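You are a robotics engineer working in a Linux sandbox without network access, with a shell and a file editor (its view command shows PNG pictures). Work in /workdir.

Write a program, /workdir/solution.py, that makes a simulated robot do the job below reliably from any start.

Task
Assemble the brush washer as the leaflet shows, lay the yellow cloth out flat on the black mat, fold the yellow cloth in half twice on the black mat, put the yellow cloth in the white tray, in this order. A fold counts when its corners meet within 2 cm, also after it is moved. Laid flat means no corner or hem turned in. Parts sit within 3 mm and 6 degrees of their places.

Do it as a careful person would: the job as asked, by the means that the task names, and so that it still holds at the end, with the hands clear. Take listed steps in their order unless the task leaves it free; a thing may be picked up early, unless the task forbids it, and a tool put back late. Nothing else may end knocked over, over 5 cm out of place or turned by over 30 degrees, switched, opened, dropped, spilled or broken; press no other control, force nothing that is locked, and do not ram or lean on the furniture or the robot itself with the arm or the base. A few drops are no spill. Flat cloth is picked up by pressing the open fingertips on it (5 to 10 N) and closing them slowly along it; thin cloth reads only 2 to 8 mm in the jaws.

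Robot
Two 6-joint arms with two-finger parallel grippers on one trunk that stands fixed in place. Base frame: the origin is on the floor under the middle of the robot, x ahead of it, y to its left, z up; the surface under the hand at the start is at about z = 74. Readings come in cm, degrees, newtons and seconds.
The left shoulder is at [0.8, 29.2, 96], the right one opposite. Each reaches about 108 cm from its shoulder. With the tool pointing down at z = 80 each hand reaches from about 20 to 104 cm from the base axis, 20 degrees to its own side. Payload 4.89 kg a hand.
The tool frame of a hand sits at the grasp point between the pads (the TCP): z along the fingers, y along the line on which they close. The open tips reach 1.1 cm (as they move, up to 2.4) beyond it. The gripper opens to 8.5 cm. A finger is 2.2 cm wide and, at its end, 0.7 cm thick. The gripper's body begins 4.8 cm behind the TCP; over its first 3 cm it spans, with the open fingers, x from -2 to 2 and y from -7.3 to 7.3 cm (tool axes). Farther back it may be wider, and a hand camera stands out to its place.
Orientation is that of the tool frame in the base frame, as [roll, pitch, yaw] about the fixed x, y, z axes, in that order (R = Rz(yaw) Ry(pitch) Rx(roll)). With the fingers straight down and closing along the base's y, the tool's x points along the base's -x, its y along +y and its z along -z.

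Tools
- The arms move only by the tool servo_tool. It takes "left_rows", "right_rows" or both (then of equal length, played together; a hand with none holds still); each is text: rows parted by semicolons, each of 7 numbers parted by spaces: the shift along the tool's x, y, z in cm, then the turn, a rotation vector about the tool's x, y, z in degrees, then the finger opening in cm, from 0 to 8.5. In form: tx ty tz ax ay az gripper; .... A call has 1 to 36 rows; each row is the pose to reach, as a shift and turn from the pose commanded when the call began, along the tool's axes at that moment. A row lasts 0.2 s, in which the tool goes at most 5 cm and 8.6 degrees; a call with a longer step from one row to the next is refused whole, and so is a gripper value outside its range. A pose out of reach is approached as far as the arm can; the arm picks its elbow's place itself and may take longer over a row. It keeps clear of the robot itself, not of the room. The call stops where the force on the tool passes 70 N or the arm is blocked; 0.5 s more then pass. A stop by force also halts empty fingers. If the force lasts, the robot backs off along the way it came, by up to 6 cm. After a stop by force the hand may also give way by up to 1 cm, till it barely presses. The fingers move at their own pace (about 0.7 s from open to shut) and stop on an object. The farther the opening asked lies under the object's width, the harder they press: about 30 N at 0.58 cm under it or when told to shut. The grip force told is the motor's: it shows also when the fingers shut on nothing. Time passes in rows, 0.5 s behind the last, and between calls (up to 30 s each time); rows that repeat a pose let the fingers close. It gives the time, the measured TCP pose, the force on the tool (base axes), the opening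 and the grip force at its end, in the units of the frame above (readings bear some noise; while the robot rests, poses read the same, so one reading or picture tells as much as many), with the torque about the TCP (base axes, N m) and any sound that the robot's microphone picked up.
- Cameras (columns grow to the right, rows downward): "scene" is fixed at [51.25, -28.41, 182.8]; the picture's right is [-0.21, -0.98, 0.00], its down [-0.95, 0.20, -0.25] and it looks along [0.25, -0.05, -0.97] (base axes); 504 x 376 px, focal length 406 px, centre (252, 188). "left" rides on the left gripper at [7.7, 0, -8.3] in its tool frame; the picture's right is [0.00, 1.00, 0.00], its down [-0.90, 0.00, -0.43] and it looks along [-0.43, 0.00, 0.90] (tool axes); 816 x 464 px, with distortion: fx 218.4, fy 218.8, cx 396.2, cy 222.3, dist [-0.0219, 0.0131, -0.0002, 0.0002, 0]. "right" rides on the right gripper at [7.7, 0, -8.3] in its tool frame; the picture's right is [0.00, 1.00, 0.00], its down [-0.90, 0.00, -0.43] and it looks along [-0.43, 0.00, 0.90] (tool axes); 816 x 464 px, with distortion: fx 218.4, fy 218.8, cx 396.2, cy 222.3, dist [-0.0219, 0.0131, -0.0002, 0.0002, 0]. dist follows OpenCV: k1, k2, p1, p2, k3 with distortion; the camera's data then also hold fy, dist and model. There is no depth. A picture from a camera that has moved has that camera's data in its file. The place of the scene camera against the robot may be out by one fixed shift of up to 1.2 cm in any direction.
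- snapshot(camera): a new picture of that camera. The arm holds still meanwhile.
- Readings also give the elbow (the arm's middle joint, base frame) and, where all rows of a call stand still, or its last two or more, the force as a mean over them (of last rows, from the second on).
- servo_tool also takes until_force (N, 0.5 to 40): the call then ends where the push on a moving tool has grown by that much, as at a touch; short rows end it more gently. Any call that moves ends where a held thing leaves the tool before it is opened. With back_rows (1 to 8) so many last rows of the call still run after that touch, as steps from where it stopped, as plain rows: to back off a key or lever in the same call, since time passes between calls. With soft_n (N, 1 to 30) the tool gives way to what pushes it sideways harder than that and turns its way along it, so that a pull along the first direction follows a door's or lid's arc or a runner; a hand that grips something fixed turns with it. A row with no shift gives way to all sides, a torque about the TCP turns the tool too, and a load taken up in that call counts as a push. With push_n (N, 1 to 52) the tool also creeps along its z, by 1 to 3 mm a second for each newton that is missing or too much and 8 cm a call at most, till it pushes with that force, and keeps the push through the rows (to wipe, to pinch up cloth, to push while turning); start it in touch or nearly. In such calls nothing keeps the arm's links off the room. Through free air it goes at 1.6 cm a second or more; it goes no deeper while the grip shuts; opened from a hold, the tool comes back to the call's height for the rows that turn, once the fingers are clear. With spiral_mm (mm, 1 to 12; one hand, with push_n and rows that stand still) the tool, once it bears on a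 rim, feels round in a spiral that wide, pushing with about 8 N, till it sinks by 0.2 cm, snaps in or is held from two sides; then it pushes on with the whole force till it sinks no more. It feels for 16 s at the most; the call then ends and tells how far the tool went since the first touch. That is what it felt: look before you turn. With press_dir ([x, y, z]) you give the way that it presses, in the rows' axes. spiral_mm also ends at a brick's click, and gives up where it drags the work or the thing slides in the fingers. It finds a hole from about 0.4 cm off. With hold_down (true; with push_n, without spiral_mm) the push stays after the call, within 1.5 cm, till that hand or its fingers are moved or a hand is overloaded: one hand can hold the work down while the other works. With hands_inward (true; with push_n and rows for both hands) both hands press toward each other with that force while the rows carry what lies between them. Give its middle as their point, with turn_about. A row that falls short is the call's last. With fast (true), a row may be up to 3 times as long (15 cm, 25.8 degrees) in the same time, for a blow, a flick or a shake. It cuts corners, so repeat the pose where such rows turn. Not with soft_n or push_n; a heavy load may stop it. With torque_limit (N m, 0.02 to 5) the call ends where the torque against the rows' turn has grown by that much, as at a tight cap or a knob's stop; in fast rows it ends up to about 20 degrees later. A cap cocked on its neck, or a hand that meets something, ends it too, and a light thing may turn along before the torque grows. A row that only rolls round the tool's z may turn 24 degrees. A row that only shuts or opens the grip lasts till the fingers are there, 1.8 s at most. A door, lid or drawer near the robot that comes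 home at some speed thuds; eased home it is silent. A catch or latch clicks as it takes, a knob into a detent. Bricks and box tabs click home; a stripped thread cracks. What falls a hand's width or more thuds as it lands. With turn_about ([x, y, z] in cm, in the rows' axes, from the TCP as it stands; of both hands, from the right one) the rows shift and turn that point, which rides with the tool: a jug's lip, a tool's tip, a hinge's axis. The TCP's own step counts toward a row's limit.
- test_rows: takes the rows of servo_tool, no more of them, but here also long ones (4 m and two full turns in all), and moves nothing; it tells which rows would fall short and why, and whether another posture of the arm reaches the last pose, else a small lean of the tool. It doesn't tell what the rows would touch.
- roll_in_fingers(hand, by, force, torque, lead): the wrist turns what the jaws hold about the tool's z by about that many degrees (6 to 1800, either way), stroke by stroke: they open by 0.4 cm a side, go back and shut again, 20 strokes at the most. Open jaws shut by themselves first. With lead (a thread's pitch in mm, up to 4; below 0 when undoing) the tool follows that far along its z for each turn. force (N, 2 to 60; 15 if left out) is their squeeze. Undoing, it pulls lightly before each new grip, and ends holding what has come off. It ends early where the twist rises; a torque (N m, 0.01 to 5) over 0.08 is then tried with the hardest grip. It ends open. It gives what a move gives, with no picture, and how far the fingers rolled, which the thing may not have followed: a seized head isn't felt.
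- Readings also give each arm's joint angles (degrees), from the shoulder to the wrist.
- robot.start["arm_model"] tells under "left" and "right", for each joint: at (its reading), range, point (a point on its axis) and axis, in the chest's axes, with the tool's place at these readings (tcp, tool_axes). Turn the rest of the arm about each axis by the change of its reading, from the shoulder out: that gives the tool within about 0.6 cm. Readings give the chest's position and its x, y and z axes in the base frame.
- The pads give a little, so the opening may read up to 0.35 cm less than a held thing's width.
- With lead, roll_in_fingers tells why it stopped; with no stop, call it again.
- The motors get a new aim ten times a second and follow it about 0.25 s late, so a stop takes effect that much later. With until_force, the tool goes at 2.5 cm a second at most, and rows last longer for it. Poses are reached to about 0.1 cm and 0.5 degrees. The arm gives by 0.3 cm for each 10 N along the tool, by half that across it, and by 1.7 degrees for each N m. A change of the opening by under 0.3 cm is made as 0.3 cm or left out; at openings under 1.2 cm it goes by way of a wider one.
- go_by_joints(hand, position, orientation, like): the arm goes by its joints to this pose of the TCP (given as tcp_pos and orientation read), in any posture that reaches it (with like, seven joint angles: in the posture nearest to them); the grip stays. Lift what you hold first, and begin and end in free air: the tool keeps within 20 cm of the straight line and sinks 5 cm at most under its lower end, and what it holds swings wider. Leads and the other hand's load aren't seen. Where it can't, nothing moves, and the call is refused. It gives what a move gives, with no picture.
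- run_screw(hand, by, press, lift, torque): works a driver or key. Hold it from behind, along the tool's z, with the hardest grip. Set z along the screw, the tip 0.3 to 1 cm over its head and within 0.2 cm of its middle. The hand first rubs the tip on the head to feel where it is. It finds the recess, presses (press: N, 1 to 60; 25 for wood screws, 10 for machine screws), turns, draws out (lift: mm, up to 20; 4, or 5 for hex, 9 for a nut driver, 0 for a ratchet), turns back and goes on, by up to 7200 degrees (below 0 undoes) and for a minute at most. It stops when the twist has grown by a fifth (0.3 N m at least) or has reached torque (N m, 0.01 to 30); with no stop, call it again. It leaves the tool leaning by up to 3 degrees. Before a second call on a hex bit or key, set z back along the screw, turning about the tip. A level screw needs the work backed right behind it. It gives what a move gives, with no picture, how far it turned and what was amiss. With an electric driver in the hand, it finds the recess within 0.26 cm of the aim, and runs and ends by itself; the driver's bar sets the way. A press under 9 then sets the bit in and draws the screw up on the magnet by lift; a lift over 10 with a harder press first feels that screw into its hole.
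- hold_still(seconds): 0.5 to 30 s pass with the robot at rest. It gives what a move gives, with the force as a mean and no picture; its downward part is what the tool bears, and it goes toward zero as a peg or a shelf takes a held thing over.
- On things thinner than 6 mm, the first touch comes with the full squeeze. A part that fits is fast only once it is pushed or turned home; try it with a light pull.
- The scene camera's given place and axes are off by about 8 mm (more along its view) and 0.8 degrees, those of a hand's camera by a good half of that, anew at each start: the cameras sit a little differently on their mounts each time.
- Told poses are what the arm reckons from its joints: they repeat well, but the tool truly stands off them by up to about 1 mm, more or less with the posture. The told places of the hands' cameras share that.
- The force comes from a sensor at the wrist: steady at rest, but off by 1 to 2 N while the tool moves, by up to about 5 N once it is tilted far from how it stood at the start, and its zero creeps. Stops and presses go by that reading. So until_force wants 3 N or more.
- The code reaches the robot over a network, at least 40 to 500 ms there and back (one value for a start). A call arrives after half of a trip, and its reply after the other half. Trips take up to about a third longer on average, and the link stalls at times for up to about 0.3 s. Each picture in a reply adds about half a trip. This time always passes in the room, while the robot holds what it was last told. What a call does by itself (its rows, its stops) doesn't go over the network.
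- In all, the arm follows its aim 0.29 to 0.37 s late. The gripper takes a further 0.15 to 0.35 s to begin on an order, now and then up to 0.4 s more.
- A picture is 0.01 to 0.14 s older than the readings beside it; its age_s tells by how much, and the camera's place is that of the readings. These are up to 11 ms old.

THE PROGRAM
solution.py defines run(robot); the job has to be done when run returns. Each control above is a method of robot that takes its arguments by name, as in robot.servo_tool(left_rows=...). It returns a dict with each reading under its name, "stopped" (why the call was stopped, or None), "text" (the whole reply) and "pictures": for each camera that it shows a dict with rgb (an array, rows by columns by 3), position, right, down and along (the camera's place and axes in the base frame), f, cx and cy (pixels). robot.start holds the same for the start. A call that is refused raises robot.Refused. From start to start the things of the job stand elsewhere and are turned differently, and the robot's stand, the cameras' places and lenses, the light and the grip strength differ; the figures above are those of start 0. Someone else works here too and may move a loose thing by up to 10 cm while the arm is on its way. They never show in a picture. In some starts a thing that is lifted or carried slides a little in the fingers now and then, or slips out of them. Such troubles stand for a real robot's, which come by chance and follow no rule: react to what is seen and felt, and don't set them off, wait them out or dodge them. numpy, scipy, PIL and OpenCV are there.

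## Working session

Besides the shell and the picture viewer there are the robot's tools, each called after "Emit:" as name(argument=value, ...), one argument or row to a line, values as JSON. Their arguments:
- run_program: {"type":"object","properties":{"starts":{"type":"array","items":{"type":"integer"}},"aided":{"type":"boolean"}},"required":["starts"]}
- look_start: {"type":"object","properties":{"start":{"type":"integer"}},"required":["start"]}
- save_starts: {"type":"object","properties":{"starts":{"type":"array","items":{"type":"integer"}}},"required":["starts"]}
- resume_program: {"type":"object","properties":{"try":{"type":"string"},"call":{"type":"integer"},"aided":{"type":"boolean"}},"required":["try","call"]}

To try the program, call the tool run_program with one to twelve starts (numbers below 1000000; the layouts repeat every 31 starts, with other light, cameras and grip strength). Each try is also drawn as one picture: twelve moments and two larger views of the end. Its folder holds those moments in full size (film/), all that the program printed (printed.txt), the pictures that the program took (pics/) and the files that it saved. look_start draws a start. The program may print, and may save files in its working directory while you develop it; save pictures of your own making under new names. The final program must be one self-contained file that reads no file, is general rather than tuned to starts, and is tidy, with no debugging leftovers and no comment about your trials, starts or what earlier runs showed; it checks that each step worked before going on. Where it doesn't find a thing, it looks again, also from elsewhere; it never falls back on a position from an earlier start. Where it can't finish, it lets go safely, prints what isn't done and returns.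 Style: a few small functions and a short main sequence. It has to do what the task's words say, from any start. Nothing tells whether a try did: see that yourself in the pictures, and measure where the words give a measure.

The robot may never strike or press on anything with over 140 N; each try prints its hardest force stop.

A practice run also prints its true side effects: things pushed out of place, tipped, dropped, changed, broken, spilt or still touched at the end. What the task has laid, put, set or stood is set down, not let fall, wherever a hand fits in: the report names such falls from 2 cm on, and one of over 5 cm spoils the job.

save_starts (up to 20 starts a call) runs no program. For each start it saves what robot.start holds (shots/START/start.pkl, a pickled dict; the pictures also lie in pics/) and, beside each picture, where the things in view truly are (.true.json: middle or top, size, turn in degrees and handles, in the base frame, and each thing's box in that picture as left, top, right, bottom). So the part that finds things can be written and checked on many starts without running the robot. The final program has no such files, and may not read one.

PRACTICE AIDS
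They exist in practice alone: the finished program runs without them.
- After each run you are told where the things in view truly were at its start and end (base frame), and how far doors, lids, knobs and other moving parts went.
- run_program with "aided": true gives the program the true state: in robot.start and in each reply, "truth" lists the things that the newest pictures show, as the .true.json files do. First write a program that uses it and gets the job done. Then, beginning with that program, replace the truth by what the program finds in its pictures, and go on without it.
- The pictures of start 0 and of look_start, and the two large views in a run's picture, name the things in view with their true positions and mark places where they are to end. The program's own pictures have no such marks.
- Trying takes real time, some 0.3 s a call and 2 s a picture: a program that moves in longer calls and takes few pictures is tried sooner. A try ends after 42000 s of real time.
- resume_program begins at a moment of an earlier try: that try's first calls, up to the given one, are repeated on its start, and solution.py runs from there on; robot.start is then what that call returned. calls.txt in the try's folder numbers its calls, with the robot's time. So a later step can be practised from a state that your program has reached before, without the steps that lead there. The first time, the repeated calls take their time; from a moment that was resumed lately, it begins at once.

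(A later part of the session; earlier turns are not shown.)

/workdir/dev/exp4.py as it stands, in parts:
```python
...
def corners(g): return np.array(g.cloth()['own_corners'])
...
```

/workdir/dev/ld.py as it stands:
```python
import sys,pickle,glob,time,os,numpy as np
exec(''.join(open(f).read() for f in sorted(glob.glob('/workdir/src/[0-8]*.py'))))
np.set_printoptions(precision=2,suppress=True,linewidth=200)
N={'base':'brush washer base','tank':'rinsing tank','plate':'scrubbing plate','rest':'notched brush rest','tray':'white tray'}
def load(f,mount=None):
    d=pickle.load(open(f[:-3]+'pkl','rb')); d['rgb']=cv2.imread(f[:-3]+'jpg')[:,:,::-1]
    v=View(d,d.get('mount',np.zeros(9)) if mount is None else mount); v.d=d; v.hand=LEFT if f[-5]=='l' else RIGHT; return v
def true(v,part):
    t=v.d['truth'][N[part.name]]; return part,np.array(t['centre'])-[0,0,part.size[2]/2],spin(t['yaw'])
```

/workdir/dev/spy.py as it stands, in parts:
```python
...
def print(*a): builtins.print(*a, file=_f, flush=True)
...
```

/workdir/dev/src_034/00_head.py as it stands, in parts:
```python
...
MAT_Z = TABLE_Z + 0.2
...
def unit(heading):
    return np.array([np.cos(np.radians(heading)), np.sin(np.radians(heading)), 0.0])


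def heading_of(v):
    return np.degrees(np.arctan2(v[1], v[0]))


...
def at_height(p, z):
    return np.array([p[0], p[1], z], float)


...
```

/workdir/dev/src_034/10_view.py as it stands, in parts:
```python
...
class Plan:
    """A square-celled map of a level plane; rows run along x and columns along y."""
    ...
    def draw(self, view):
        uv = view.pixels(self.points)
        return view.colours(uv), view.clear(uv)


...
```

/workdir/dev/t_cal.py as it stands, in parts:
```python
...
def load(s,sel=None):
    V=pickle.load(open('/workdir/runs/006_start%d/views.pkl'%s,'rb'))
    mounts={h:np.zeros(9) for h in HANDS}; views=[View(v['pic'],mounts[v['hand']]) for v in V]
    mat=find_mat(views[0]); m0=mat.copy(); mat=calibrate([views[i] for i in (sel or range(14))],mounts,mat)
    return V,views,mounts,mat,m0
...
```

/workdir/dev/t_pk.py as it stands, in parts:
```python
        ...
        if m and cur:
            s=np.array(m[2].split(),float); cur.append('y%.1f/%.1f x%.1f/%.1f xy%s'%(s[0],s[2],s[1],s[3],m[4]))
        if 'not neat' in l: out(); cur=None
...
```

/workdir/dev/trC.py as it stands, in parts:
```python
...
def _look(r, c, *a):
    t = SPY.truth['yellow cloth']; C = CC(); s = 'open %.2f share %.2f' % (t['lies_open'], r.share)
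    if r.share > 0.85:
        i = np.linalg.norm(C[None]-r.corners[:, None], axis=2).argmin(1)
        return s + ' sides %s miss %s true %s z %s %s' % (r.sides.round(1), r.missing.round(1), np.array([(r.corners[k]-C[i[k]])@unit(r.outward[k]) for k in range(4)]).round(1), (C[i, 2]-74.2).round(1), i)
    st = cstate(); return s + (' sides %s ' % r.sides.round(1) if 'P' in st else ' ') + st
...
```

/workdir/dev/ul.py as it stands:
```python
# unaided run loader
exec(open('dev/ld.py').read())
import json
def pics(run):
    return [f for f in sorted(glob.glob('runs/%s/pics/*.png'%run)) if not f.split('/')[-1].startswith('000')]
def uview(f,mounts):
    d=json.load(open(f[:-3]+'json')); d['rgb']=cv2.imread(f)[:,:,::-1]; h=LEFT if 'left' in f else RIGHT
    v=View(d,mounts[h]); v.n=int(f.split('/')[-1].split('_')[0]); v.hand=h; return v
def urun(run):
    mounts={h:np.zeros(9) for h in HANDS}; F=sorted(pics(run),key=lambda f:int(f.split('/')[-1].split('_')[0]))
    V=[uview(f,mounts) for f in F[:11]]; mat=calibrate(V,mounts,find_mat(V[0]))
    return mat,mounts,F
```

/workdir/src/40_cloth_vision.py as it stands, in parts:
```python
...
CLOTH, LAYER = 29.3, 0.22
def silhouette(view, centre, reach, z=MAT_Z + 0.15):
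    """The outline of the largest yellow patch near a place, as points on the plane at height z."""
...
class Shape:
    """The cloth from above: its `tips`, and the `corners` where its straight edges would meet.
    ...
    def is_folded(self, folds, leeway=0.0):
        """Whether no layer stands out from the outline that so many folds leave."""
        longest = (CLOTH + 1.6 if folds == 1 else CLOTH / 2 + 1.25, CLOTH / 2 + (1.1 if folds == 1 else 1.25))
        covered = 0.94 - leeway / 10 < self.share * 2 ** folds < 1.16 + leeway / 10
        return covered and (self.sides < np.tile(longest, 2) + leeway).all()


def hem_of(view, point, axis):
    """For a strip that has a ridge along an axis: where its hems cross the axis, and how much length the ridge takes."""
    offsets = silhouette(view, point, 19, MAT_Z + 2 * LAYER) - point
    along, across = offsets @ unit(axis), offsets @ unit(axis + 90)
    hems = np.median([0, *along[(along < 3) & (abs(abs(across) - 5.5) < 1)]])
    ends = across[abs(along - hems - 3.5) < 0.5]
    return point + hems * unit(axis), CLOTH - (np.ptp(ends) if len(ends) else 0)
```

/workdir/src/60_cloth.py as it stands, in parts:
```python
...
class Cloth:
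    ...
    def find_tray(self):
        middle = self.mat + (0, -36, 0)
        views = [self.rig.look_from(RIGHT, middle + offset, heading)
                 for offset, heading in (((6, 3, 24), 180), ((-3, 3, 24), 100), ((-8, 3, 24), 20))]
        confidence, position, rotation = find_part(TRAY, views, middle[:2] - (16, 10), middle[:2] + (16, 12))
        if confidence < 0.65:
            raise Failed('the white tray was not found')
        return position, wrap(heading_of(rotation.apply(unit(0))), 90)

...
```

View /workdir/viz/a.png

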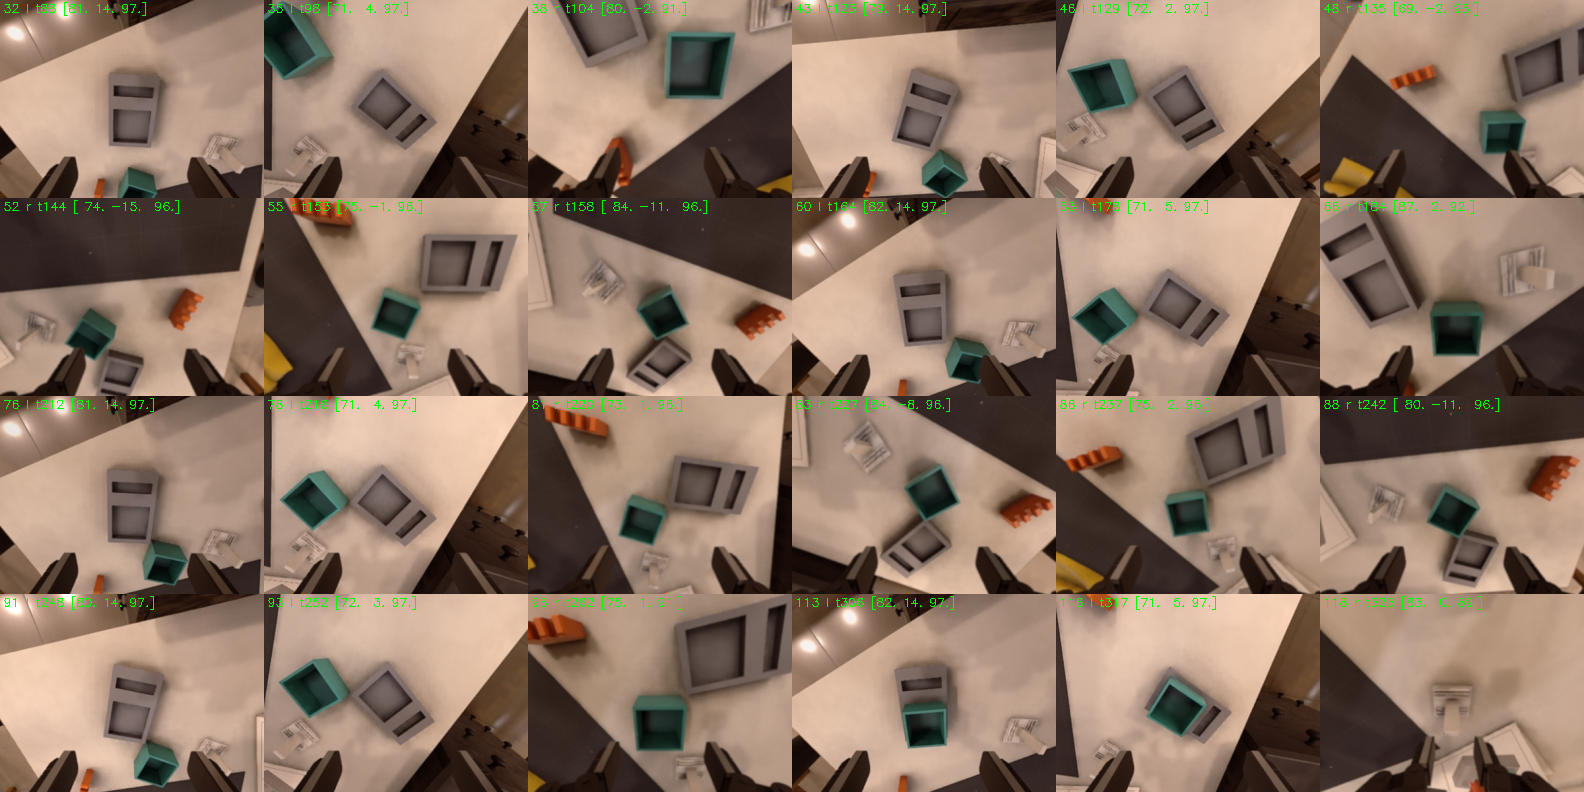

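```bash
cd /workdir && sed -n '113,142p' runs/036_start93/calls.txt | tr '\n' '|'; ls runs/036_start93/film; python3 - <<'E'
exec(open('dev/ul.py').read())
mat,mounts,F=urun('036_start93')
T={int(l.split()[0]):float(l.split()[1]) for l in open('runs/036_start93/calls.txt') if l[0].isdigit()}
ims=[]
for f in F[32:40]:
    v=uview(f,mounts); im=cv2.imread(f)[30:330,200:600].copy(); cv2.putText(im,'%d %s t%.0f %s'%(v.n,v.hand[0],T[v.n],v.told.round()),(3,12),0,0.4,(0,255,0),1); ims.append(im)
cv2.imwrite('viz/a.png',np.vstack([np.hstack(ims[k:k+4]) for k in range(0,8,4)]))
E
```

```text
113 305.5 s snapshot|114 310.9 s servo_tool|115 311.3 s snapshot|116 317.0 s servo_tool|117 317.3 s snapshot|118 322.7 s servo_tool|119 323.1 s snapshot|120 331.3 s servo_tool|121 331.7 s snapshot|122 337.1 s servo_tool|123 337.5 s snapshot|124 344.5 s servo_tool|125 344.8 s snapshot|126 350.2 s servo_tool|127 350.5 s snapshot|128 357.6 s servo_tool|129 357.9 s snapshot|130 363.3 s servo_tool|131 363.6 s snapshot|132 371.4 s servo_tool|133 371.8 s snapshot|134 377.1 s servo_tool|135 377.5 s snapshot|136 384.2 s servo_tool|137 384.6 s snapshot|138 390.0 s servo_tool|139 390.3 s snapshot|140 397.9 s servo_tool|141 398.2 s snapshot|142 403.6 s servo_tool|00_0s.png
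01_66s.png
02_117s.png
03_225s.png
04_371s.png
05_597s.png
06_877s.png
07_1086s.png
08_1349s.png
09_1763s.png
10_2176s.png
11_2624s.png
```

View /workdir/viz/a.png

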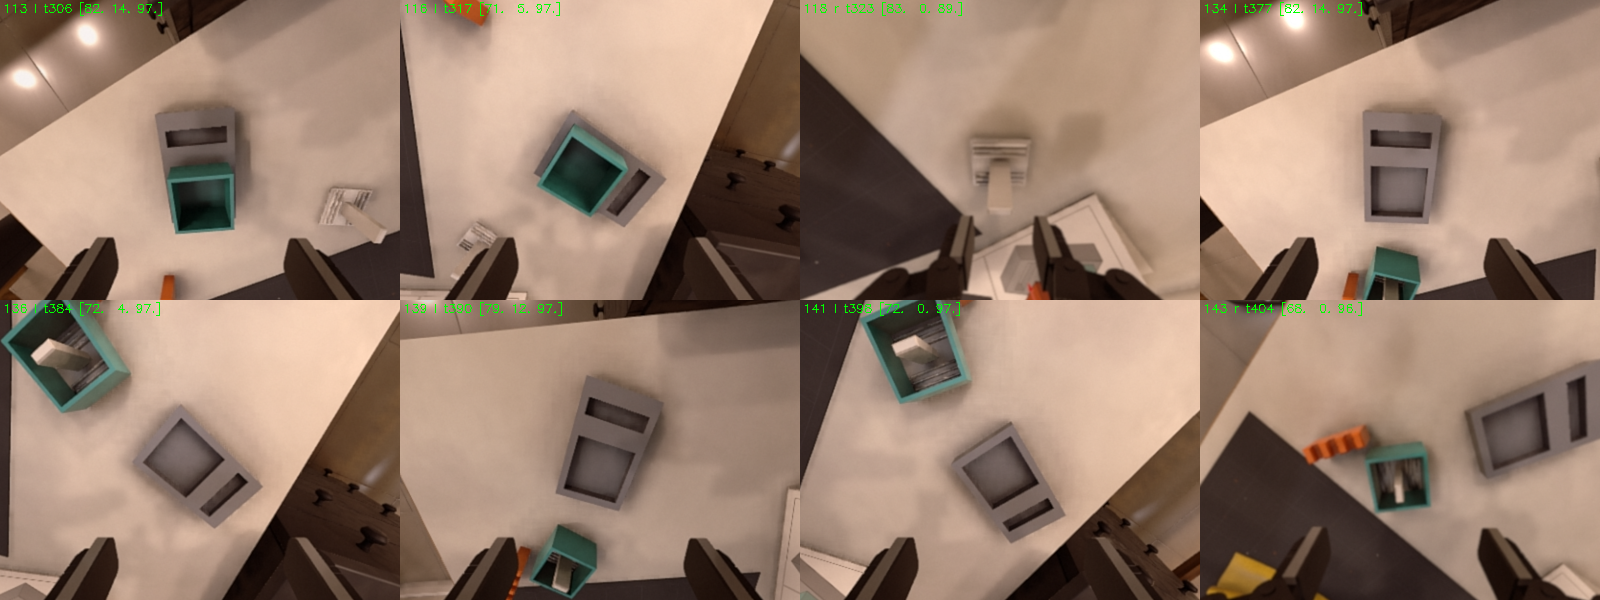

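```bash
cd /workdir && python3 - <<'E'
import glob
L=[l.split() for l in open('runs/036_start93/calls.txt') if l[0].isdigit()]
F=sorted([f.split('/')[-1][:-4] for f in glob.glob('runs/036_start93/pics/*.png')],key=lambda s:int(s.split('_')[0]))[3:]
k=0;out=[];t0=0
for l in L[:125]:
    s='%s:%.1f'%(l[0],float(l[1])-t0); t0=float(l[1])
    if l[3]=='snapshot': s='[%s %s t%.0f]'%(l[0],F[k],t0); k+=1
    out.append(s)
print(' '.join(out[50:]))
E
tail -3 runs/036_start93/calls.txt; grep -c . runs/036_start93/calls.txt; sed -n 100,112p runs/036_start93/calls.txt
```

```text
51:2.4 52:1.8 53:1.6 54:1.8 55:5.2 [56 076_left t153] 57:5.3 [58 078_left t159] 59:5.0 [60 081_right t164] 61:5.3 [62 083_right t170] 63:8.3 [64 086_right t178] 65:5.4 [66 088_right t184] 67:5.6 [68 091_left t190] 69:5.4 [70 093_left t196] 71:5.2 [72 096_right t201] 73:1.4 74:3.3 75:2.8 76:2.8 77:1.2 78:2.8 79:1.2 80:1.1 81:1.9 82:5.5 83:1.8 84:2.8 85:2.0 86:4.8 [87 113_left t237] 88:5.3 [89 116_left t243] 90:5.1 [91 118_right t248] 92:1.3 93:2.6 94:2.9 95:5.2 96:1.2 97:2.8 98:1.2 99:1.1 100:4.5 101:1.8 102:2.1 103:1.9 104:5.0 [105 134_left t282] 106:5.3 [107 136_left t288] 108:5.0 [109 139_left t293] 110:5.4 [111 141_left t299] 112:6.1 [113 143_right t306] 114:5.4 [115 146_right t311] 116:5.7 [117 148_right t317] 118:5.4 [119 150_right t323] 120:8.2 [121 153_right t332] 122:5.4 [123 155_right t338] 124:7.0 [125 157_right t345]
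854 2619.1 s servo_tool
855 2619.5 s snapshot
856 2624.0 s servo_tool
856
100 271.1 s servo_tool
101 272.9 s servo_tool
102 275.0 s servo_tool
103 276.9 s servo_tool
104 281.9 s servo_tool
105 282.3 s snapshot
106 287.6 s servo_tool
107 288.0 s snapshot
108 293.0 s servo_tool
109 293.4 s snapshot
110 298.8 s servo_tool
111 299.1 s snapshot
112 305.2 s servo_tool
```

```bash
cd /workdir && cat > dev/ulooks.py <<'E'
exec(open('dev/ul.py').read())
run=sys.argv[1]; a,b=(int(x) for x in sys.argv[2:4]) if len(sys.argv)>2 else (0,99)
mat,mounts,F=urun(run); L=[l.split() for l in open('runs/%s/calls.txt'%run) if l[0].isdigit() and 'snapshot' in l]
ims=[]; m=at_height(mat,MAT_Z); k=0
for f,l in list(zip(F,L))[11:]:
    d=json.load(open(f[:-3]+'json'))
    if 'right' not in f or d['position'][2]<106 or abs(d['right'][1])<0.98: continue
    v=uview(f,mounts)
    try: s=Shape(silhouette(v,at_height(v.eye,MAT_Z)+(2,0,0),28))
    except Failed: continue
    k+=1
    if not a<k<=b: continue
    print(k,'#%s t%s'%(l[0],l[1][:-2]),'share %.2f'%s.share,'sides',s.sides.round(1),'miss',s.missing.round(1) if s.share>.85 else '')
    plan=Plan(m[:2]-(23,21),m[:2]+(21,25),74.35,0.18); im=plan.draw(v)[0][::-1,::-1]; im=np.clip(im*(210/np.percentile(im[...,0],95)),0,255).astype(np.uint8).copy()
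    cv2.putText(im,'%d #%s %.2f'%(k,l[0],s.share),(3,12),0,0.45,(0,255,0),1); ims.append(im[:244,:255])
while len(ims)%6: ims.append(ims[0]*0)
cv2.imwrite('viz/a.png',np.vstack([np.hstack(ims[i:i+6]) for i in range(0,len(ims),6)])[:,:,::-1])
E
python3 dev/ulooks.py 036_start112 0 24
```

```text
1 #83 t194 share 0.32 sides [17.2 21.7  9.1 21.4] miss 
2 #97 t218 share 0.44 sides [22.4  4.8 30.8 40.3] miss 
3 #125 t280 share 1.02 sides [29.3 29.6 29.9 29.9] miss [-0.1  0.4  0.6  1.3]
4 #137 t307 share 1.03 sides [29.4 29.4 30.1 29.9] miss [-0.1  0.4  0.2  0.8]
5 #143 t322 share 1.03 sides [29.7 29.5 30.  29.8] miss [-0.   0.4  0.1  0.5]
6 #149 t336 share 1.03 sides [29.7 29.5 30.  29.7] miss [-0.   0.5  0.1  0.6]
7 #151 t338 share 1.03 sides [29.7 29.5 30.  29.7] miss [-0.   0.5  0.   0.6]
8 #161 t355 share 1.02 sides [29.5 29.4 30.1 29.7] miss [-0.   0.7  0.2  0.7]
9 #163 t357 share 1.02 sides [29.6 29.4 30.  29.7] miss [0.  0.8 0.1 0.6]
10 #170 t372 share 1.02 sides [29.5 29.4 30.1 29.7] miss [-0.   0.3  0.2  0.6]
11 #185 t410 share 0.51 sides [29.9 15.  29.8 14.4] miss 
12 #212 t468 share 0.27 sides [17.  15.2 15.1 14.7] miss 
13 #214 t470 share 0.27 sides [17.  15.2 15.1 14.8] miss 
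14 #232 t508 share 0.82 sides [28.4 20.5 31.3 29.8] miss 
15 #234 t511 share 0.83 sides [28.3 20.6 31.3 29.9] miss 
16 #249 t535 share 0.70 sides [19.3 20.4 31.9 32.3] miss 
17 #251 t538 share 0.70 sides [19.6 19.6 31.9 32.4] miss 
18 #270 t583 share 0.96 sides [29.7 26.3 29.5 30. ] miss [ 0.5  0.5  2.1 -0.1]
19 #277 t598 share 0.96 sides [29.7 26.  29.6 29.9] miss [0.4 0.5 0.3 0.4]
20 #296 t642 share 1.01 sides [29.5 29.4 29.5 29.8] miss [0.6 0.8 0.5 1.2]
21 #313 t681 share 0.94 sides [29.5 27.8 28.9 27.4] miss [0.5 0.8 0.4 0.2]
22 #315 t683 share 1.00 sides [29.6 29.8 28.8 29.4] miss [0.4 0.8 0.5 1.1]
23 #325 t710 share 0.94 sides [29.6 27.7 29.5 27.1] miss [ 0.3  0.5  0.3 -0.2]
24 #327 t712 share 1.01 sides [29.7 29.6 29.6 29. ] miss [0.4 0.4 0.6 0.1]
```

View /workdir/viz/a.png

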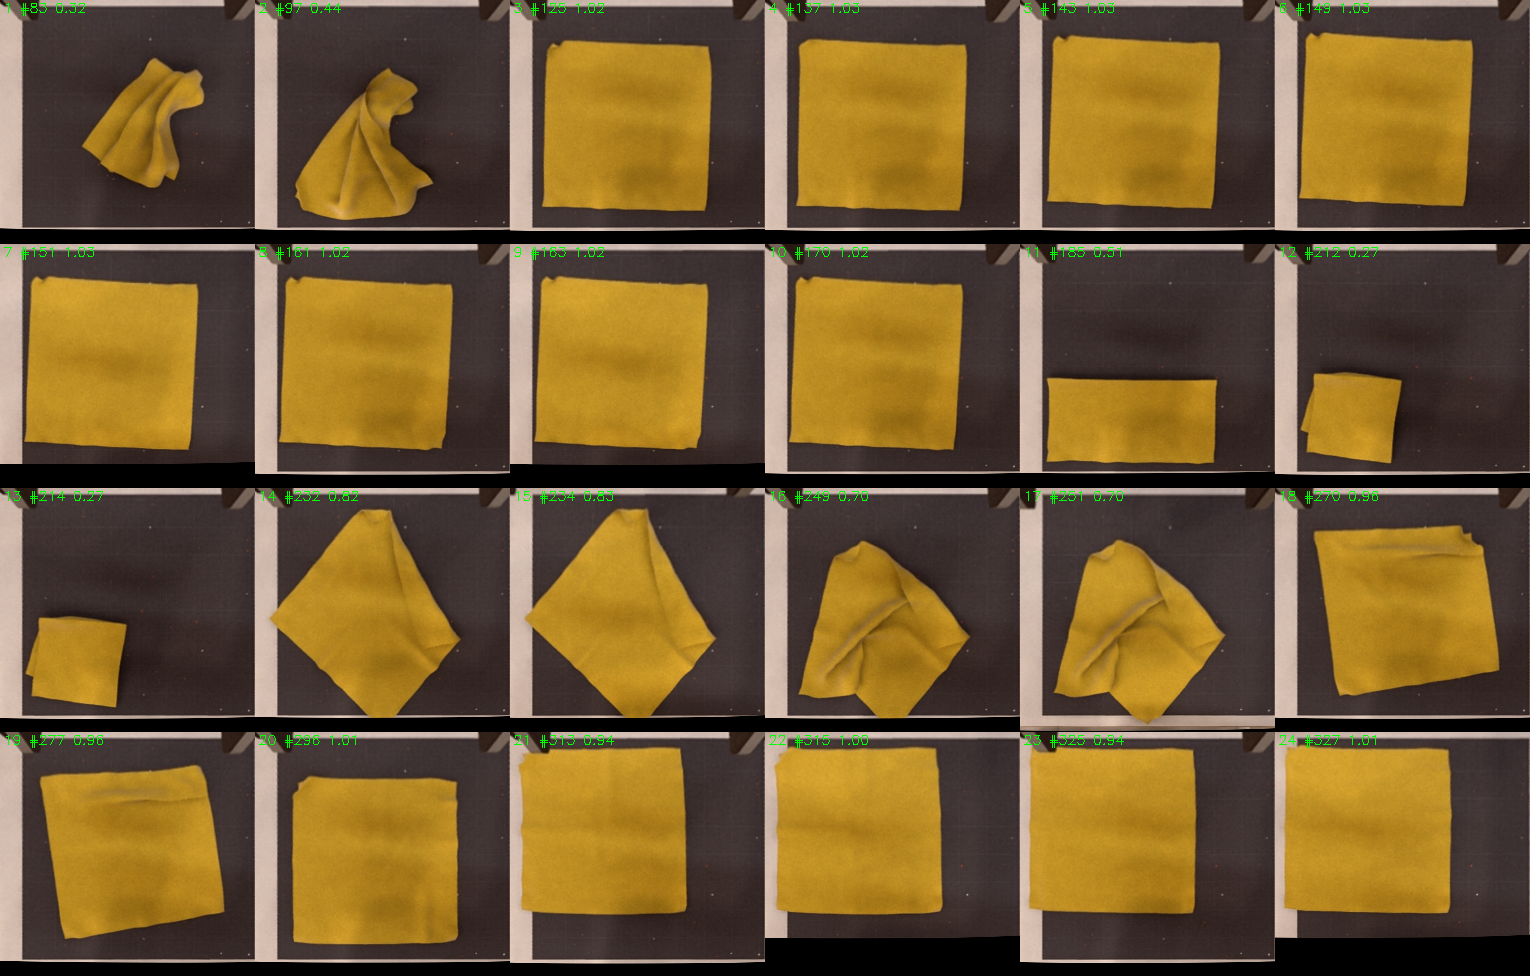

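```bash
cd /workdir && python3 dev/ulooks.py 036_start112 24 60 | cut -c1-90
```

```text
25 #334 t726 share 0.94 sides [29.7 27.6 29.4 26.9] miss [ 0.3  0.5  0.2 -0.1]
26 #336 t729 share 1.01 sides [29.8 29.7 29.4 29.1] miss [0.4 0.6 0.4 0.2]
27 #374 t782 share 0.95 sides [29.7 27.9 29.4 27.2] miss [ 0.5  0.5  0.2 -0.2]
28 #376 t784 share 1.01 sides [29.6 29.7 29.3 29. ] miss [0.4 0.5 0.4 0.3]
29 #418 t857 share 1.02 sides [29.7 29.9 29.3 29.6] miss [0.6 0.5 1.2 0.7]
30 #435 t896 share 1.01 sides [29.4 29.6 29.5 29.5] miss [0.3 0.4 1.  0.9]
31 #445 t923 share 1.02 sides [29.2 29.7 29.7 29.6] miss [0.4 0.4 0.8 0.6]
32 #451 t937 share 1.02 sides [29.2 29.9 29.7 29.4] miss [0.4 0.4 0.3 0.4]
33 #469 t981 share 1.02 sides [29.7 29.7 29.4 29.7] miss [0.5 0.3 0.1 0.8]
34 #476 t996 share 1.01 sides [29.5 29.6 29.5 29.2] miss [0.5 0.3 0.3 0.1]
35 #478 t998 share 1.02 sides [29.5 29.6 29.5 29.8] miss [0.5 0.2 0.3 0.7]
36 #489 t1016 share 1.00 sides [29.7 29.4 29.3 28.9] miss [ 0.4  0.6  0.1 -0. ]
37 #491 t1018 share 1.02 sides [29.7 29.7 29.3 29.7] miss [0.5 0.6 0.2 0.7]
38 #497 t1033 share 1.00 sides [29.6 29.4 29.6 28.6] miss [ 0.5  0.5  0.3 -0.2]
39 #499 t1036 share 1.02 sides [29.4 29.3 29.8 29.8] miss [0.3 0.4 0.2 0.7]
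40 #505 t1051 share 0.97 sides [29.4 28.9 29.5 27.9] miss [ 0.5  0.6  0.1 -0.3]
41 #507 t1053 share 1.02 sides [29.4 29.4 29.6 29.9] miss [0.5 0.6 0.2 0.6]
42 #522 t1091 share 0.52 sides [31.6 14.8 30.1 14.6] miss 
43 #540 t1135 share 0.97 sides [30.4 29.9 27.4 29.3] miss [2.3 0.3 1.8 2.3]
44 #557 t1174 share 1.01 sides [29.6 29.7 29.3 29.5] miss [ 0.8  0.4  0.3 -0.3]
45 #563 t1188 share 1.02 sides [29.8 29.7 29.4 29.5] miss [ 1.1  0.3  0.3 -0.2]
46 #569 t1203 share 1.03 sides [29.9 29.7 29.5 29.6] miss [ 1.1  0.3  0.3 -0.3]
47 #579 t1220 share 1.03 sides [29.9 29.7 29.5 29.6] miss [ 1.1  0.4  0.2 -0.2]
48 #593 t1257 share 0.52 sides [29.8 14.7 29.8 15.1] miss 
49 #606 t1284 share 0.48 sides [29.6 14.6 26.8 14.8] miss 
50 #631 t1345 share 0.46 sides [26.4 14.7 26.8 15.1] miss 
51 #648 t1386 share 0.65 sides [26.5 11.1 33.1 32.3] miss 
52 #663 t1413 share 0.81 sides [32.  18.3 28.8 29.4] miss 
53 #682 t1458 share 1.00 sides [29.3 29.4 29.6 29.9] miss [0.4 0.5 2.  0. ]
54 #684 t1460 share 1.00 sides [29.2 29.5 29.6 29.8] miss [0.4 0.6 1.9 0. ]
```

View /workdir/viz/a.png

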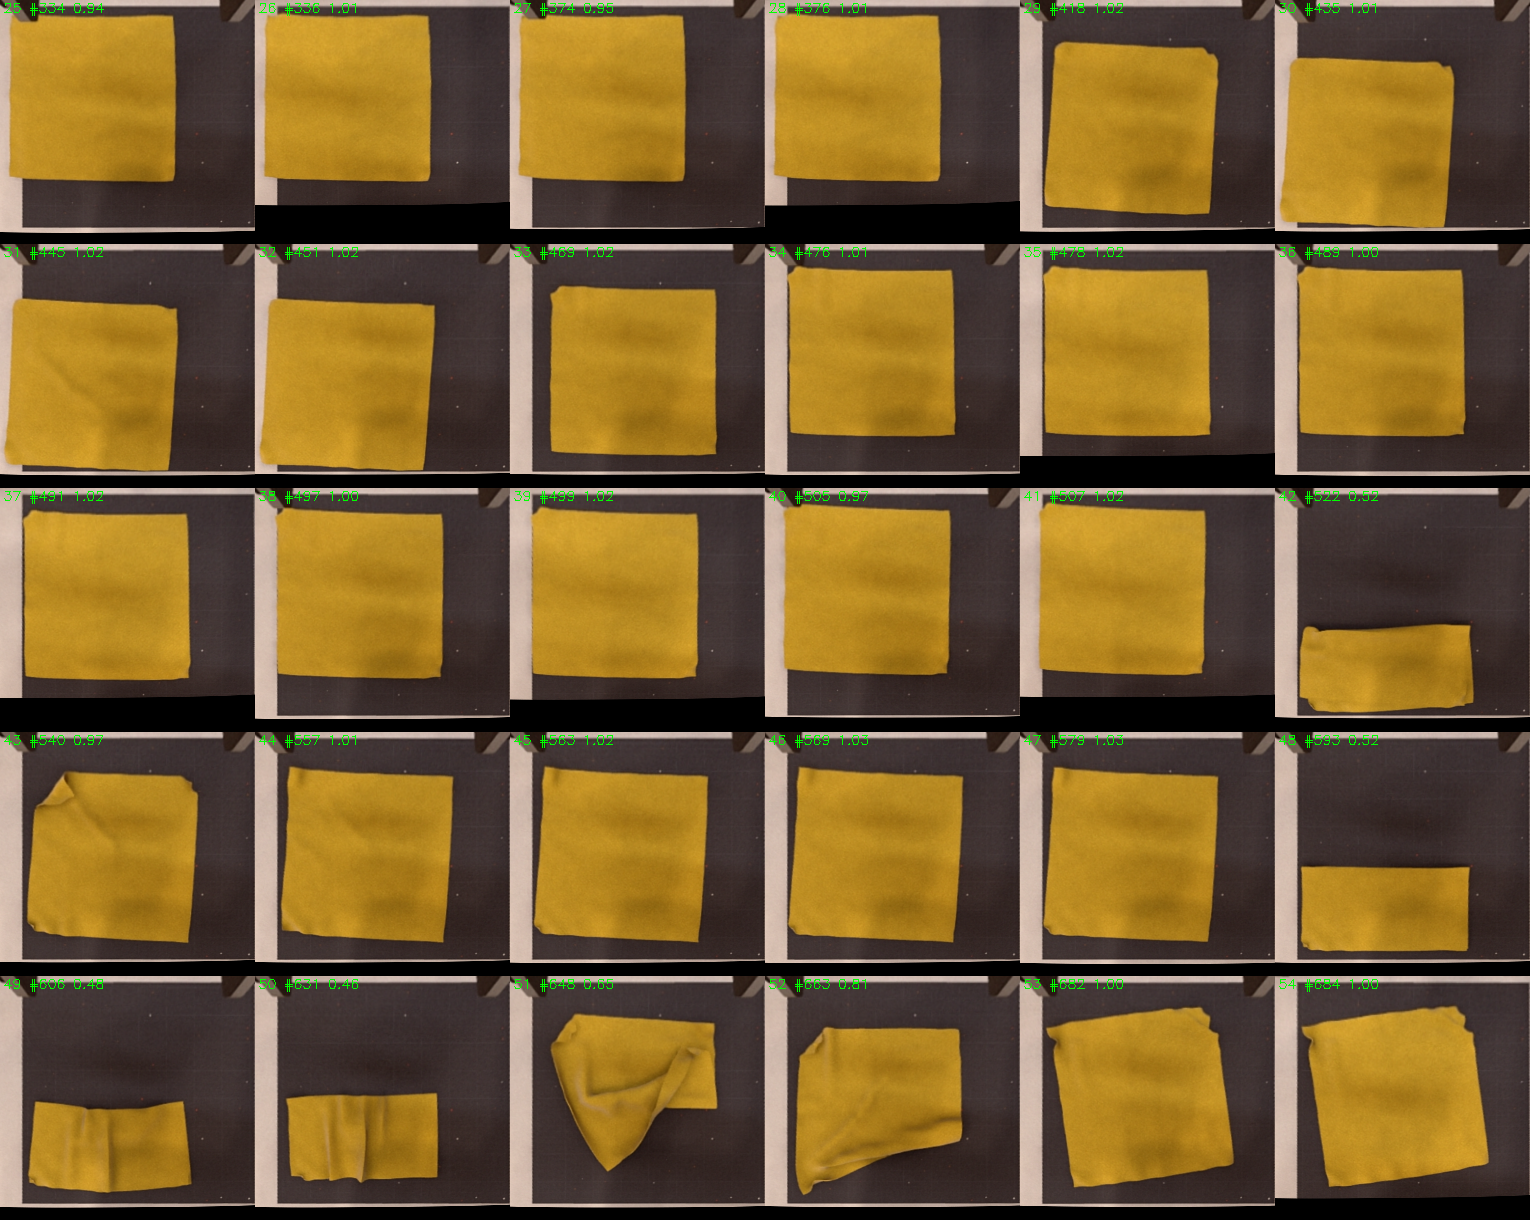

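```bash
cd /workdir && python3 dev/ulooks.py 036_start102 2 38 | cut -c1-75 | awk '{printf "%s | ", $0; if (NR%2==0) print ""}' | sed 's/  */ /g'
```

```text
3 #158 t375 share 0.91 sides [27.1 29.9 25.7 29.5] miss [ 0.6 0.4 -0.3 0. | 4 #165 t390 share 0.91 sides [26.4 29.5 26.6 29.5] miss [-0.1 0.3 -0.1 0. | 
5 #167 t392 share 0.91 sides [26.3 29.6 26.6 29.4] miss [ 0.1 0.3 -0.2 0. | 6 #185 t435 share 1.03 sides [29.8 29.6 29.4 29.9] miss [0.4 0.5 0.1 0.3] | 
7 #192 t449 share 1.03 sides [29.9 29.6 29.5 29.9] miss [0.5 0.6 0.3 0.3] | 8 #198 t464 share 1.03 sides [30.1 29.9 29.5 29.5] miss [0.3 0.5 0.2 0.4] | 
9 #208 t481 share 1.03 sides [30. 29.7 29.5 29.6] miss [0.5 0.5 0.2 0.5] | 10 #224 t522 share 0.52 sides [30.1 14.9 29.7 15. ] miss | 
11 #246 t580 share 0.28 sides [16.3 14.6 14.8 16.9] miss | 12 #248 t582 share 0.28 sides [16.3 14.6 14.9 17. ] miss | 
13 #266 t621 share 0.49 sides [19.2 29.1 12.8 24.8] miss | 14 #268 t623 share 0.51 sides [19.4 28.2 11.8 29.1] miss | 
15 #292 t681 share 0.75 sides [22.7 29.1 21.6 29.7] miss | 16 #309 t723 share 1.02 sides [29.7 29.6 29.3 29.7] miss [ 0.3 0.5 -0.1 1 | 
17 #321 t751 share 1.01 sides [29.4 29.7 29.6 29.5] miss [ 0.2 0.3 -0.1 0 | 18 #323 t753 share 1.02 sides [29.3 29.4 29.7 29.7] miss [ 0.3 0.1 -0.1 0 | 
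19 #329 t767 share 1.02 sides [29.5 29.5 29.9 29.7] miss [0.2 0.2 0. 0.5] | 20 #331 t769 share 1.02 sides [29.4 29.6 29.9 29.7] miss [0.4 0.1 0.1 0.4] | 
21 #342 t787 share 1.02 sides [29.4 29.7 29.9 29.4] miss [0.2 0.2 0.1 0.4] | 22 #344 t790 share 1.02 sides [29.4 29.5 29.9 29.5] miss [0.3 0.1 0.1 0.5] | 
23 #358 t827 share 0.52 sides [29.8 14.7 29.8 15.2] miss | 24 #371 t854 share 0.48 sides [30. 14.7 26.5 14.4] miss | 
25 #384 t883 share 0.48 sides [30. 14.9 26.4 14.7] miss | 26 #412 t938 share 0.45 sides [25.8 14.8 26.3 14.7] miss | 
27 #438 t999 share 0.97 sides [29.6 29.7 28.8 29. ] miss [ 0.4 0.5 3.7 -0 | 28 #445 t1014 share 1.00 sides [29.7 30.1 28.8 28.9] miss [ 0.3 0.5 1.1 - | 
29 #451 t1028 share 1.00 sides [29.8 30. 29. 28.9] miss [ 0.3 0.4 1. - | 30 #457 t1043 share 1.01 sides [30. 30. 29.3 28.9] miss [0.3 0.5 0.8 0.1] | 
31 #469 t1063 share 1.01 sides [30. 30. 29.2 28.9] miss [0.3 0.6 0.7 0.2] | 32 #476 t1078 share 1.01 sides [30. 29.9 29.2 28.9] miss [0.3 0.5 0.7 0.2] | 
33 #490 t1111 share 0.51 sides [30. 14.4 29.7 14.8] miss | 34 #512 t1169 share 0.26 sides [15.3 15.1 14.9 15.1] miss | 
35 #517 t1185 share 0.26 sides [15.5 15.3 14.9 14.6] miss | 36 #527 t1201 share 0.26 sides [15.2 15.3 14.9 14.8] miss | 
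37 #548 t1249 share 0.26 sides [14.8 14.2 15.9 15.5] miss | 
```

View /workdir/viz/a.png

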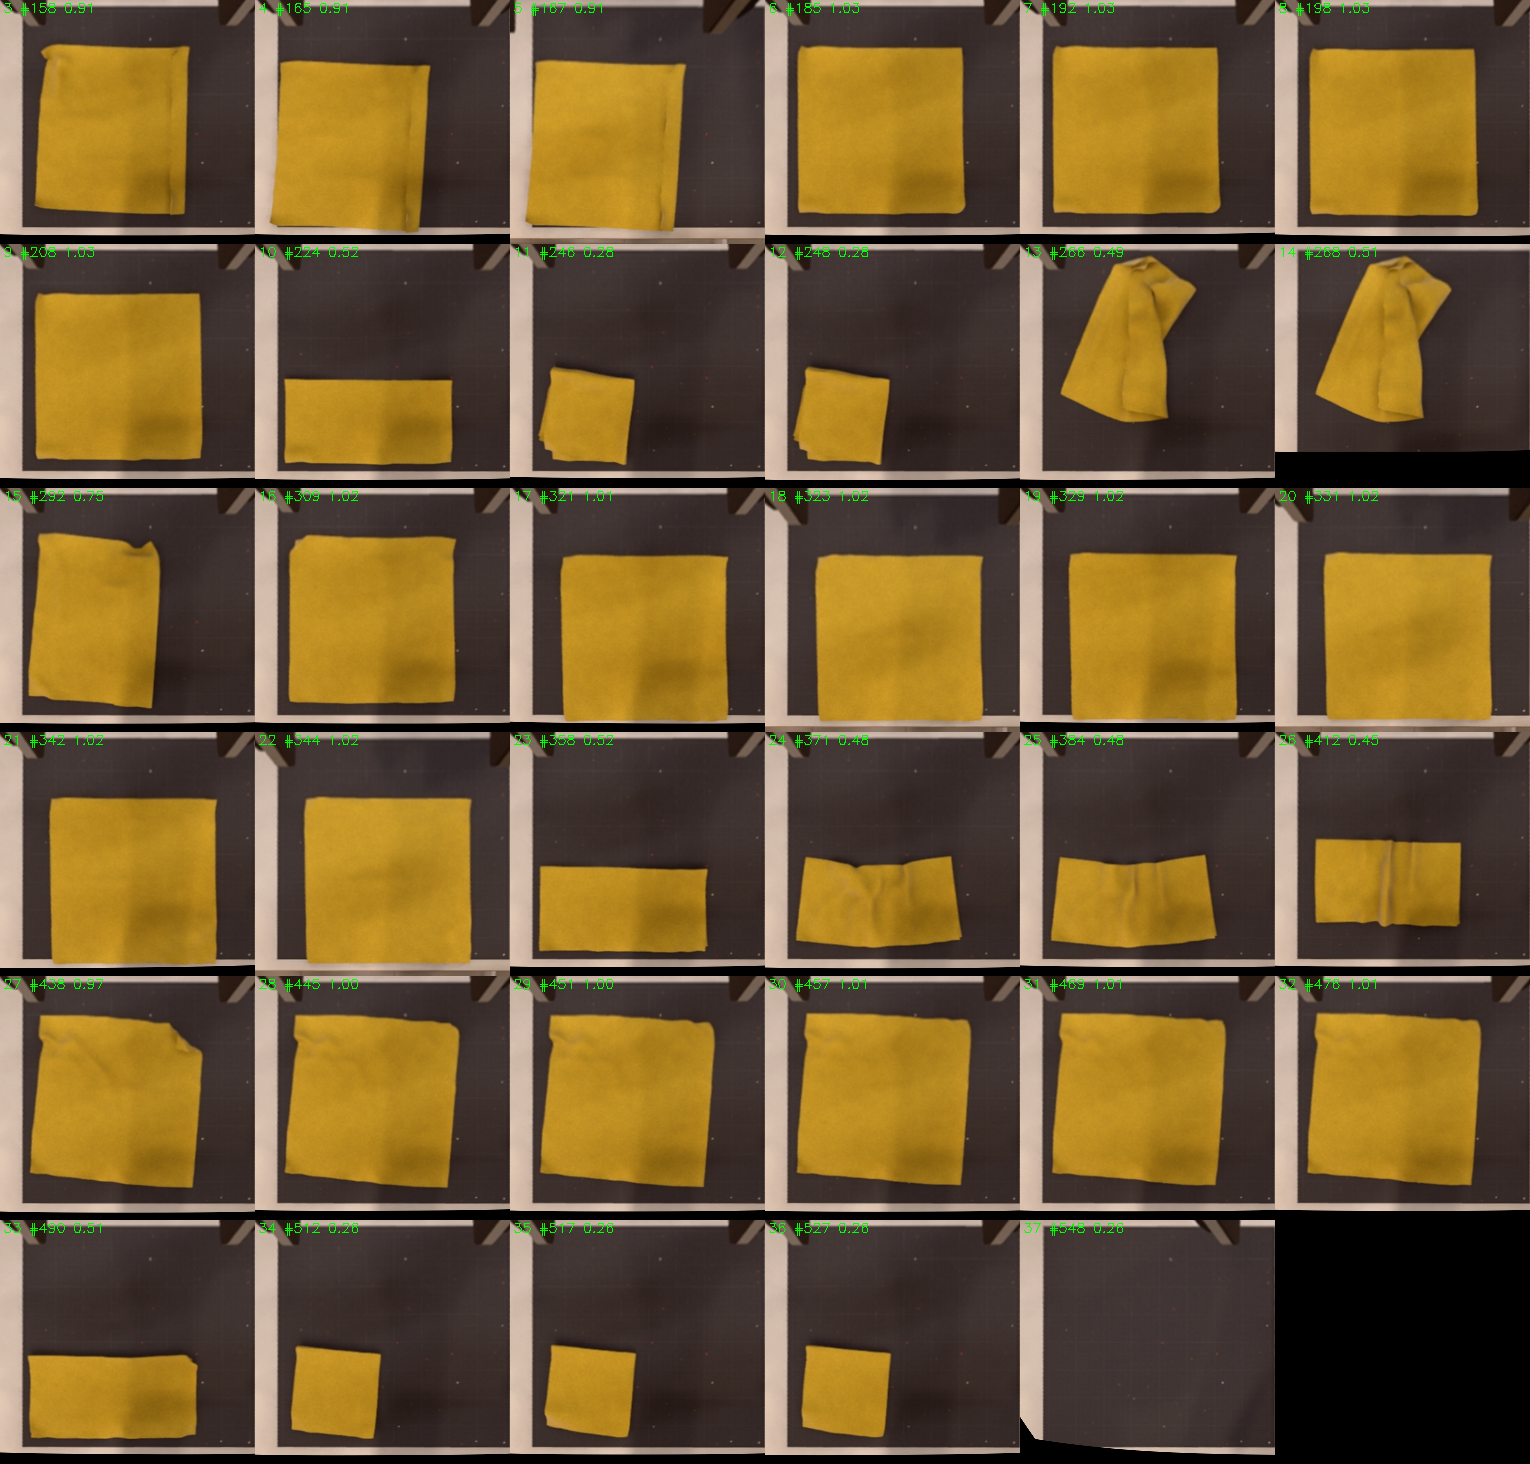

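```bash
cd /workdir && cat > dev/uridge.py <<'E'
exec(open('dev/ul.py').read())
rows=[]
for s in sys.argv[1:]:
    run='036_start'+s; mat,mounts,F=urun(run); L=[l.split() for l in open('runs/%s/calls.txt'%run) if l[0].isdigit() and 'snapshot' in l]
    grp=[]; seen=False; last=None
    for f,l in list(zip(F,L))[11:]:
        d=json.load(open(f[:-3]+'json'))
        if 'right' in f and d['position'][2]>106 and abs(d['right'][1])>0.98:
            if grp: break
            v=uview(f,mounts)
            try: sh=Shape(silhouette(v,at_height(v.eye,MAT_Z)+(2,0,0),28))
            except Failed: continue
            seen=sh.is_folded(1) and sh.sides.max()>29.4 and sh.sides.min()>14; last=sh
        elif seen and 'left' in f: grp.append((f,l))
    near,far=(last.corners[[0,3]]+last.corners[[1,2]])/2; axis=heading_of(far-near)
    pt=near+2.2*unit(axis); out=[]
    for f,l in grp:
        v=uview(f,mounts); pt,sl=hem_of(v,pt,axis); out.append('%.1f/%.1f'%((pt-near)@unit(axis),sl))
    off=silhouette(v,pt,19,MAT_Z+2*LAYER)-pt; al,ac=off@unit(axis),off@unit(axis+90); ends=ac[abs(al-3.5)<0.5]
    print(s,'#',l[0],out,'ends %.1f %.1f'%(ends.max(),ends.min()),'strip',last.sides.round(1),'axis %.1f'%axis,'after',Shape(silhouette(uview(f2:=F[F.index(f)+1],mounts),at_height(mat,MAT_Z),28)).sides.round(1))
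    plan=Plan(pt[:2]-(4,16),pt[:2]+(17,16),MAT_Z+0.44,0.065); im=plan.draw(v)[0][::-1,::-1]; im=np.clip(im*(200/np.percentile(im[...,0],75)),0,255).astype(np.uint8).copy()
    cv2.circle(im,(246,im.shape[0]-62),2,(255,0,0),-1); cv2.putText(im,s,(3,14),0,0.55,(0,255,0),1); rows.append(im[:323,:492])
while len(rows)%3: rows.append(rows[0]*0)
cv2.imwrite('viz/a.png',np.vstack([np.hstack(rows[i:i+3]) for i in range(0,len(rows),3)])[:,:,::-1])
E
python3 dev/uridge.py 112 102 123 94 101 108 110 114 116 118 119
```

```text
112 # 204 ['2.3/2.2', '2.6/2.6', '3.0/3.0'] ends 13.3 -13.0 strip [29.9 15.  29.8 14.4] axis -1.5 after [16.9 15.1 15.1 14.8]
102 # 238 ['2.5/2.4', '2.8/2.9'] ends 13.1 -13.2 strip [30.1 14.9 29.7 15. ] axis 0.6 after [16.4 14.6 14.8 16.9]
123 # 185 ['2.2/2.7', '2.4/3.1'] ends 13.2 -13.0 strip [29.8 15.  29.8 14.8] axis 0.0 after [15.3 15.1 14.8 14.8]
94 # 177 ['2.4/2.4', '2.8/3.0'] ends 13.3 -13.0 strip [29.9 14.7 29.7 14.8] axis 1.7 after [15.2 14.9 14.8 15.1]
101 # 218 ['2.2/2.5', '2.3/2.9'] ends 13.5 -12.9 strip [29.9 14.9 29.5 15. ] axis -0.6 after [15.2 14.8 14.9 15. ]
108 # 210 ['2.3/2.6', '2.6/3.1'] ends 13.4 -12.7 strip [29.8 14.8 29.8 15.1] axis 0.0 after [15.5 15.  14.8 15. ]
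110 # 242 ['2.2/2.6', '2.5/3.1'] ends 13.2 -13.0 strip [29.8 14.7 29.8 15. ] axis -0.0 after [15.4 15.  14.9 15.1]
114 # 197 ['2.3/2.8'] ends 13.4 -13.1 strip [29.9 14.8 29.4 14.9] axis 0.5 after [15.4 15.  14.8 15. ]
116 # 260 ['2.2/2.1', '2.4/2.8', '2.7/3.0'] ends 13.1 -13.1 strip [30.3 14.8 29.2 15. ] axis -0.8 after [15.4 15.1 14.9 15.1]
118 # 215 ['2.1/1.9', '2.3/2.5', '2.6/2.9'] ends 13.1 -13.3 strip [30.6 14.5 29.2 14.5] axis -1.5 after [15.5 14.7 14.7 15.4]
119 # 209 ['2.4/2.8'] ends 13.4 -13.2 strip [30.1 14.7 29.3 15.1] axis 0.4 after [15.4 14.7 14.8 15.1]
```

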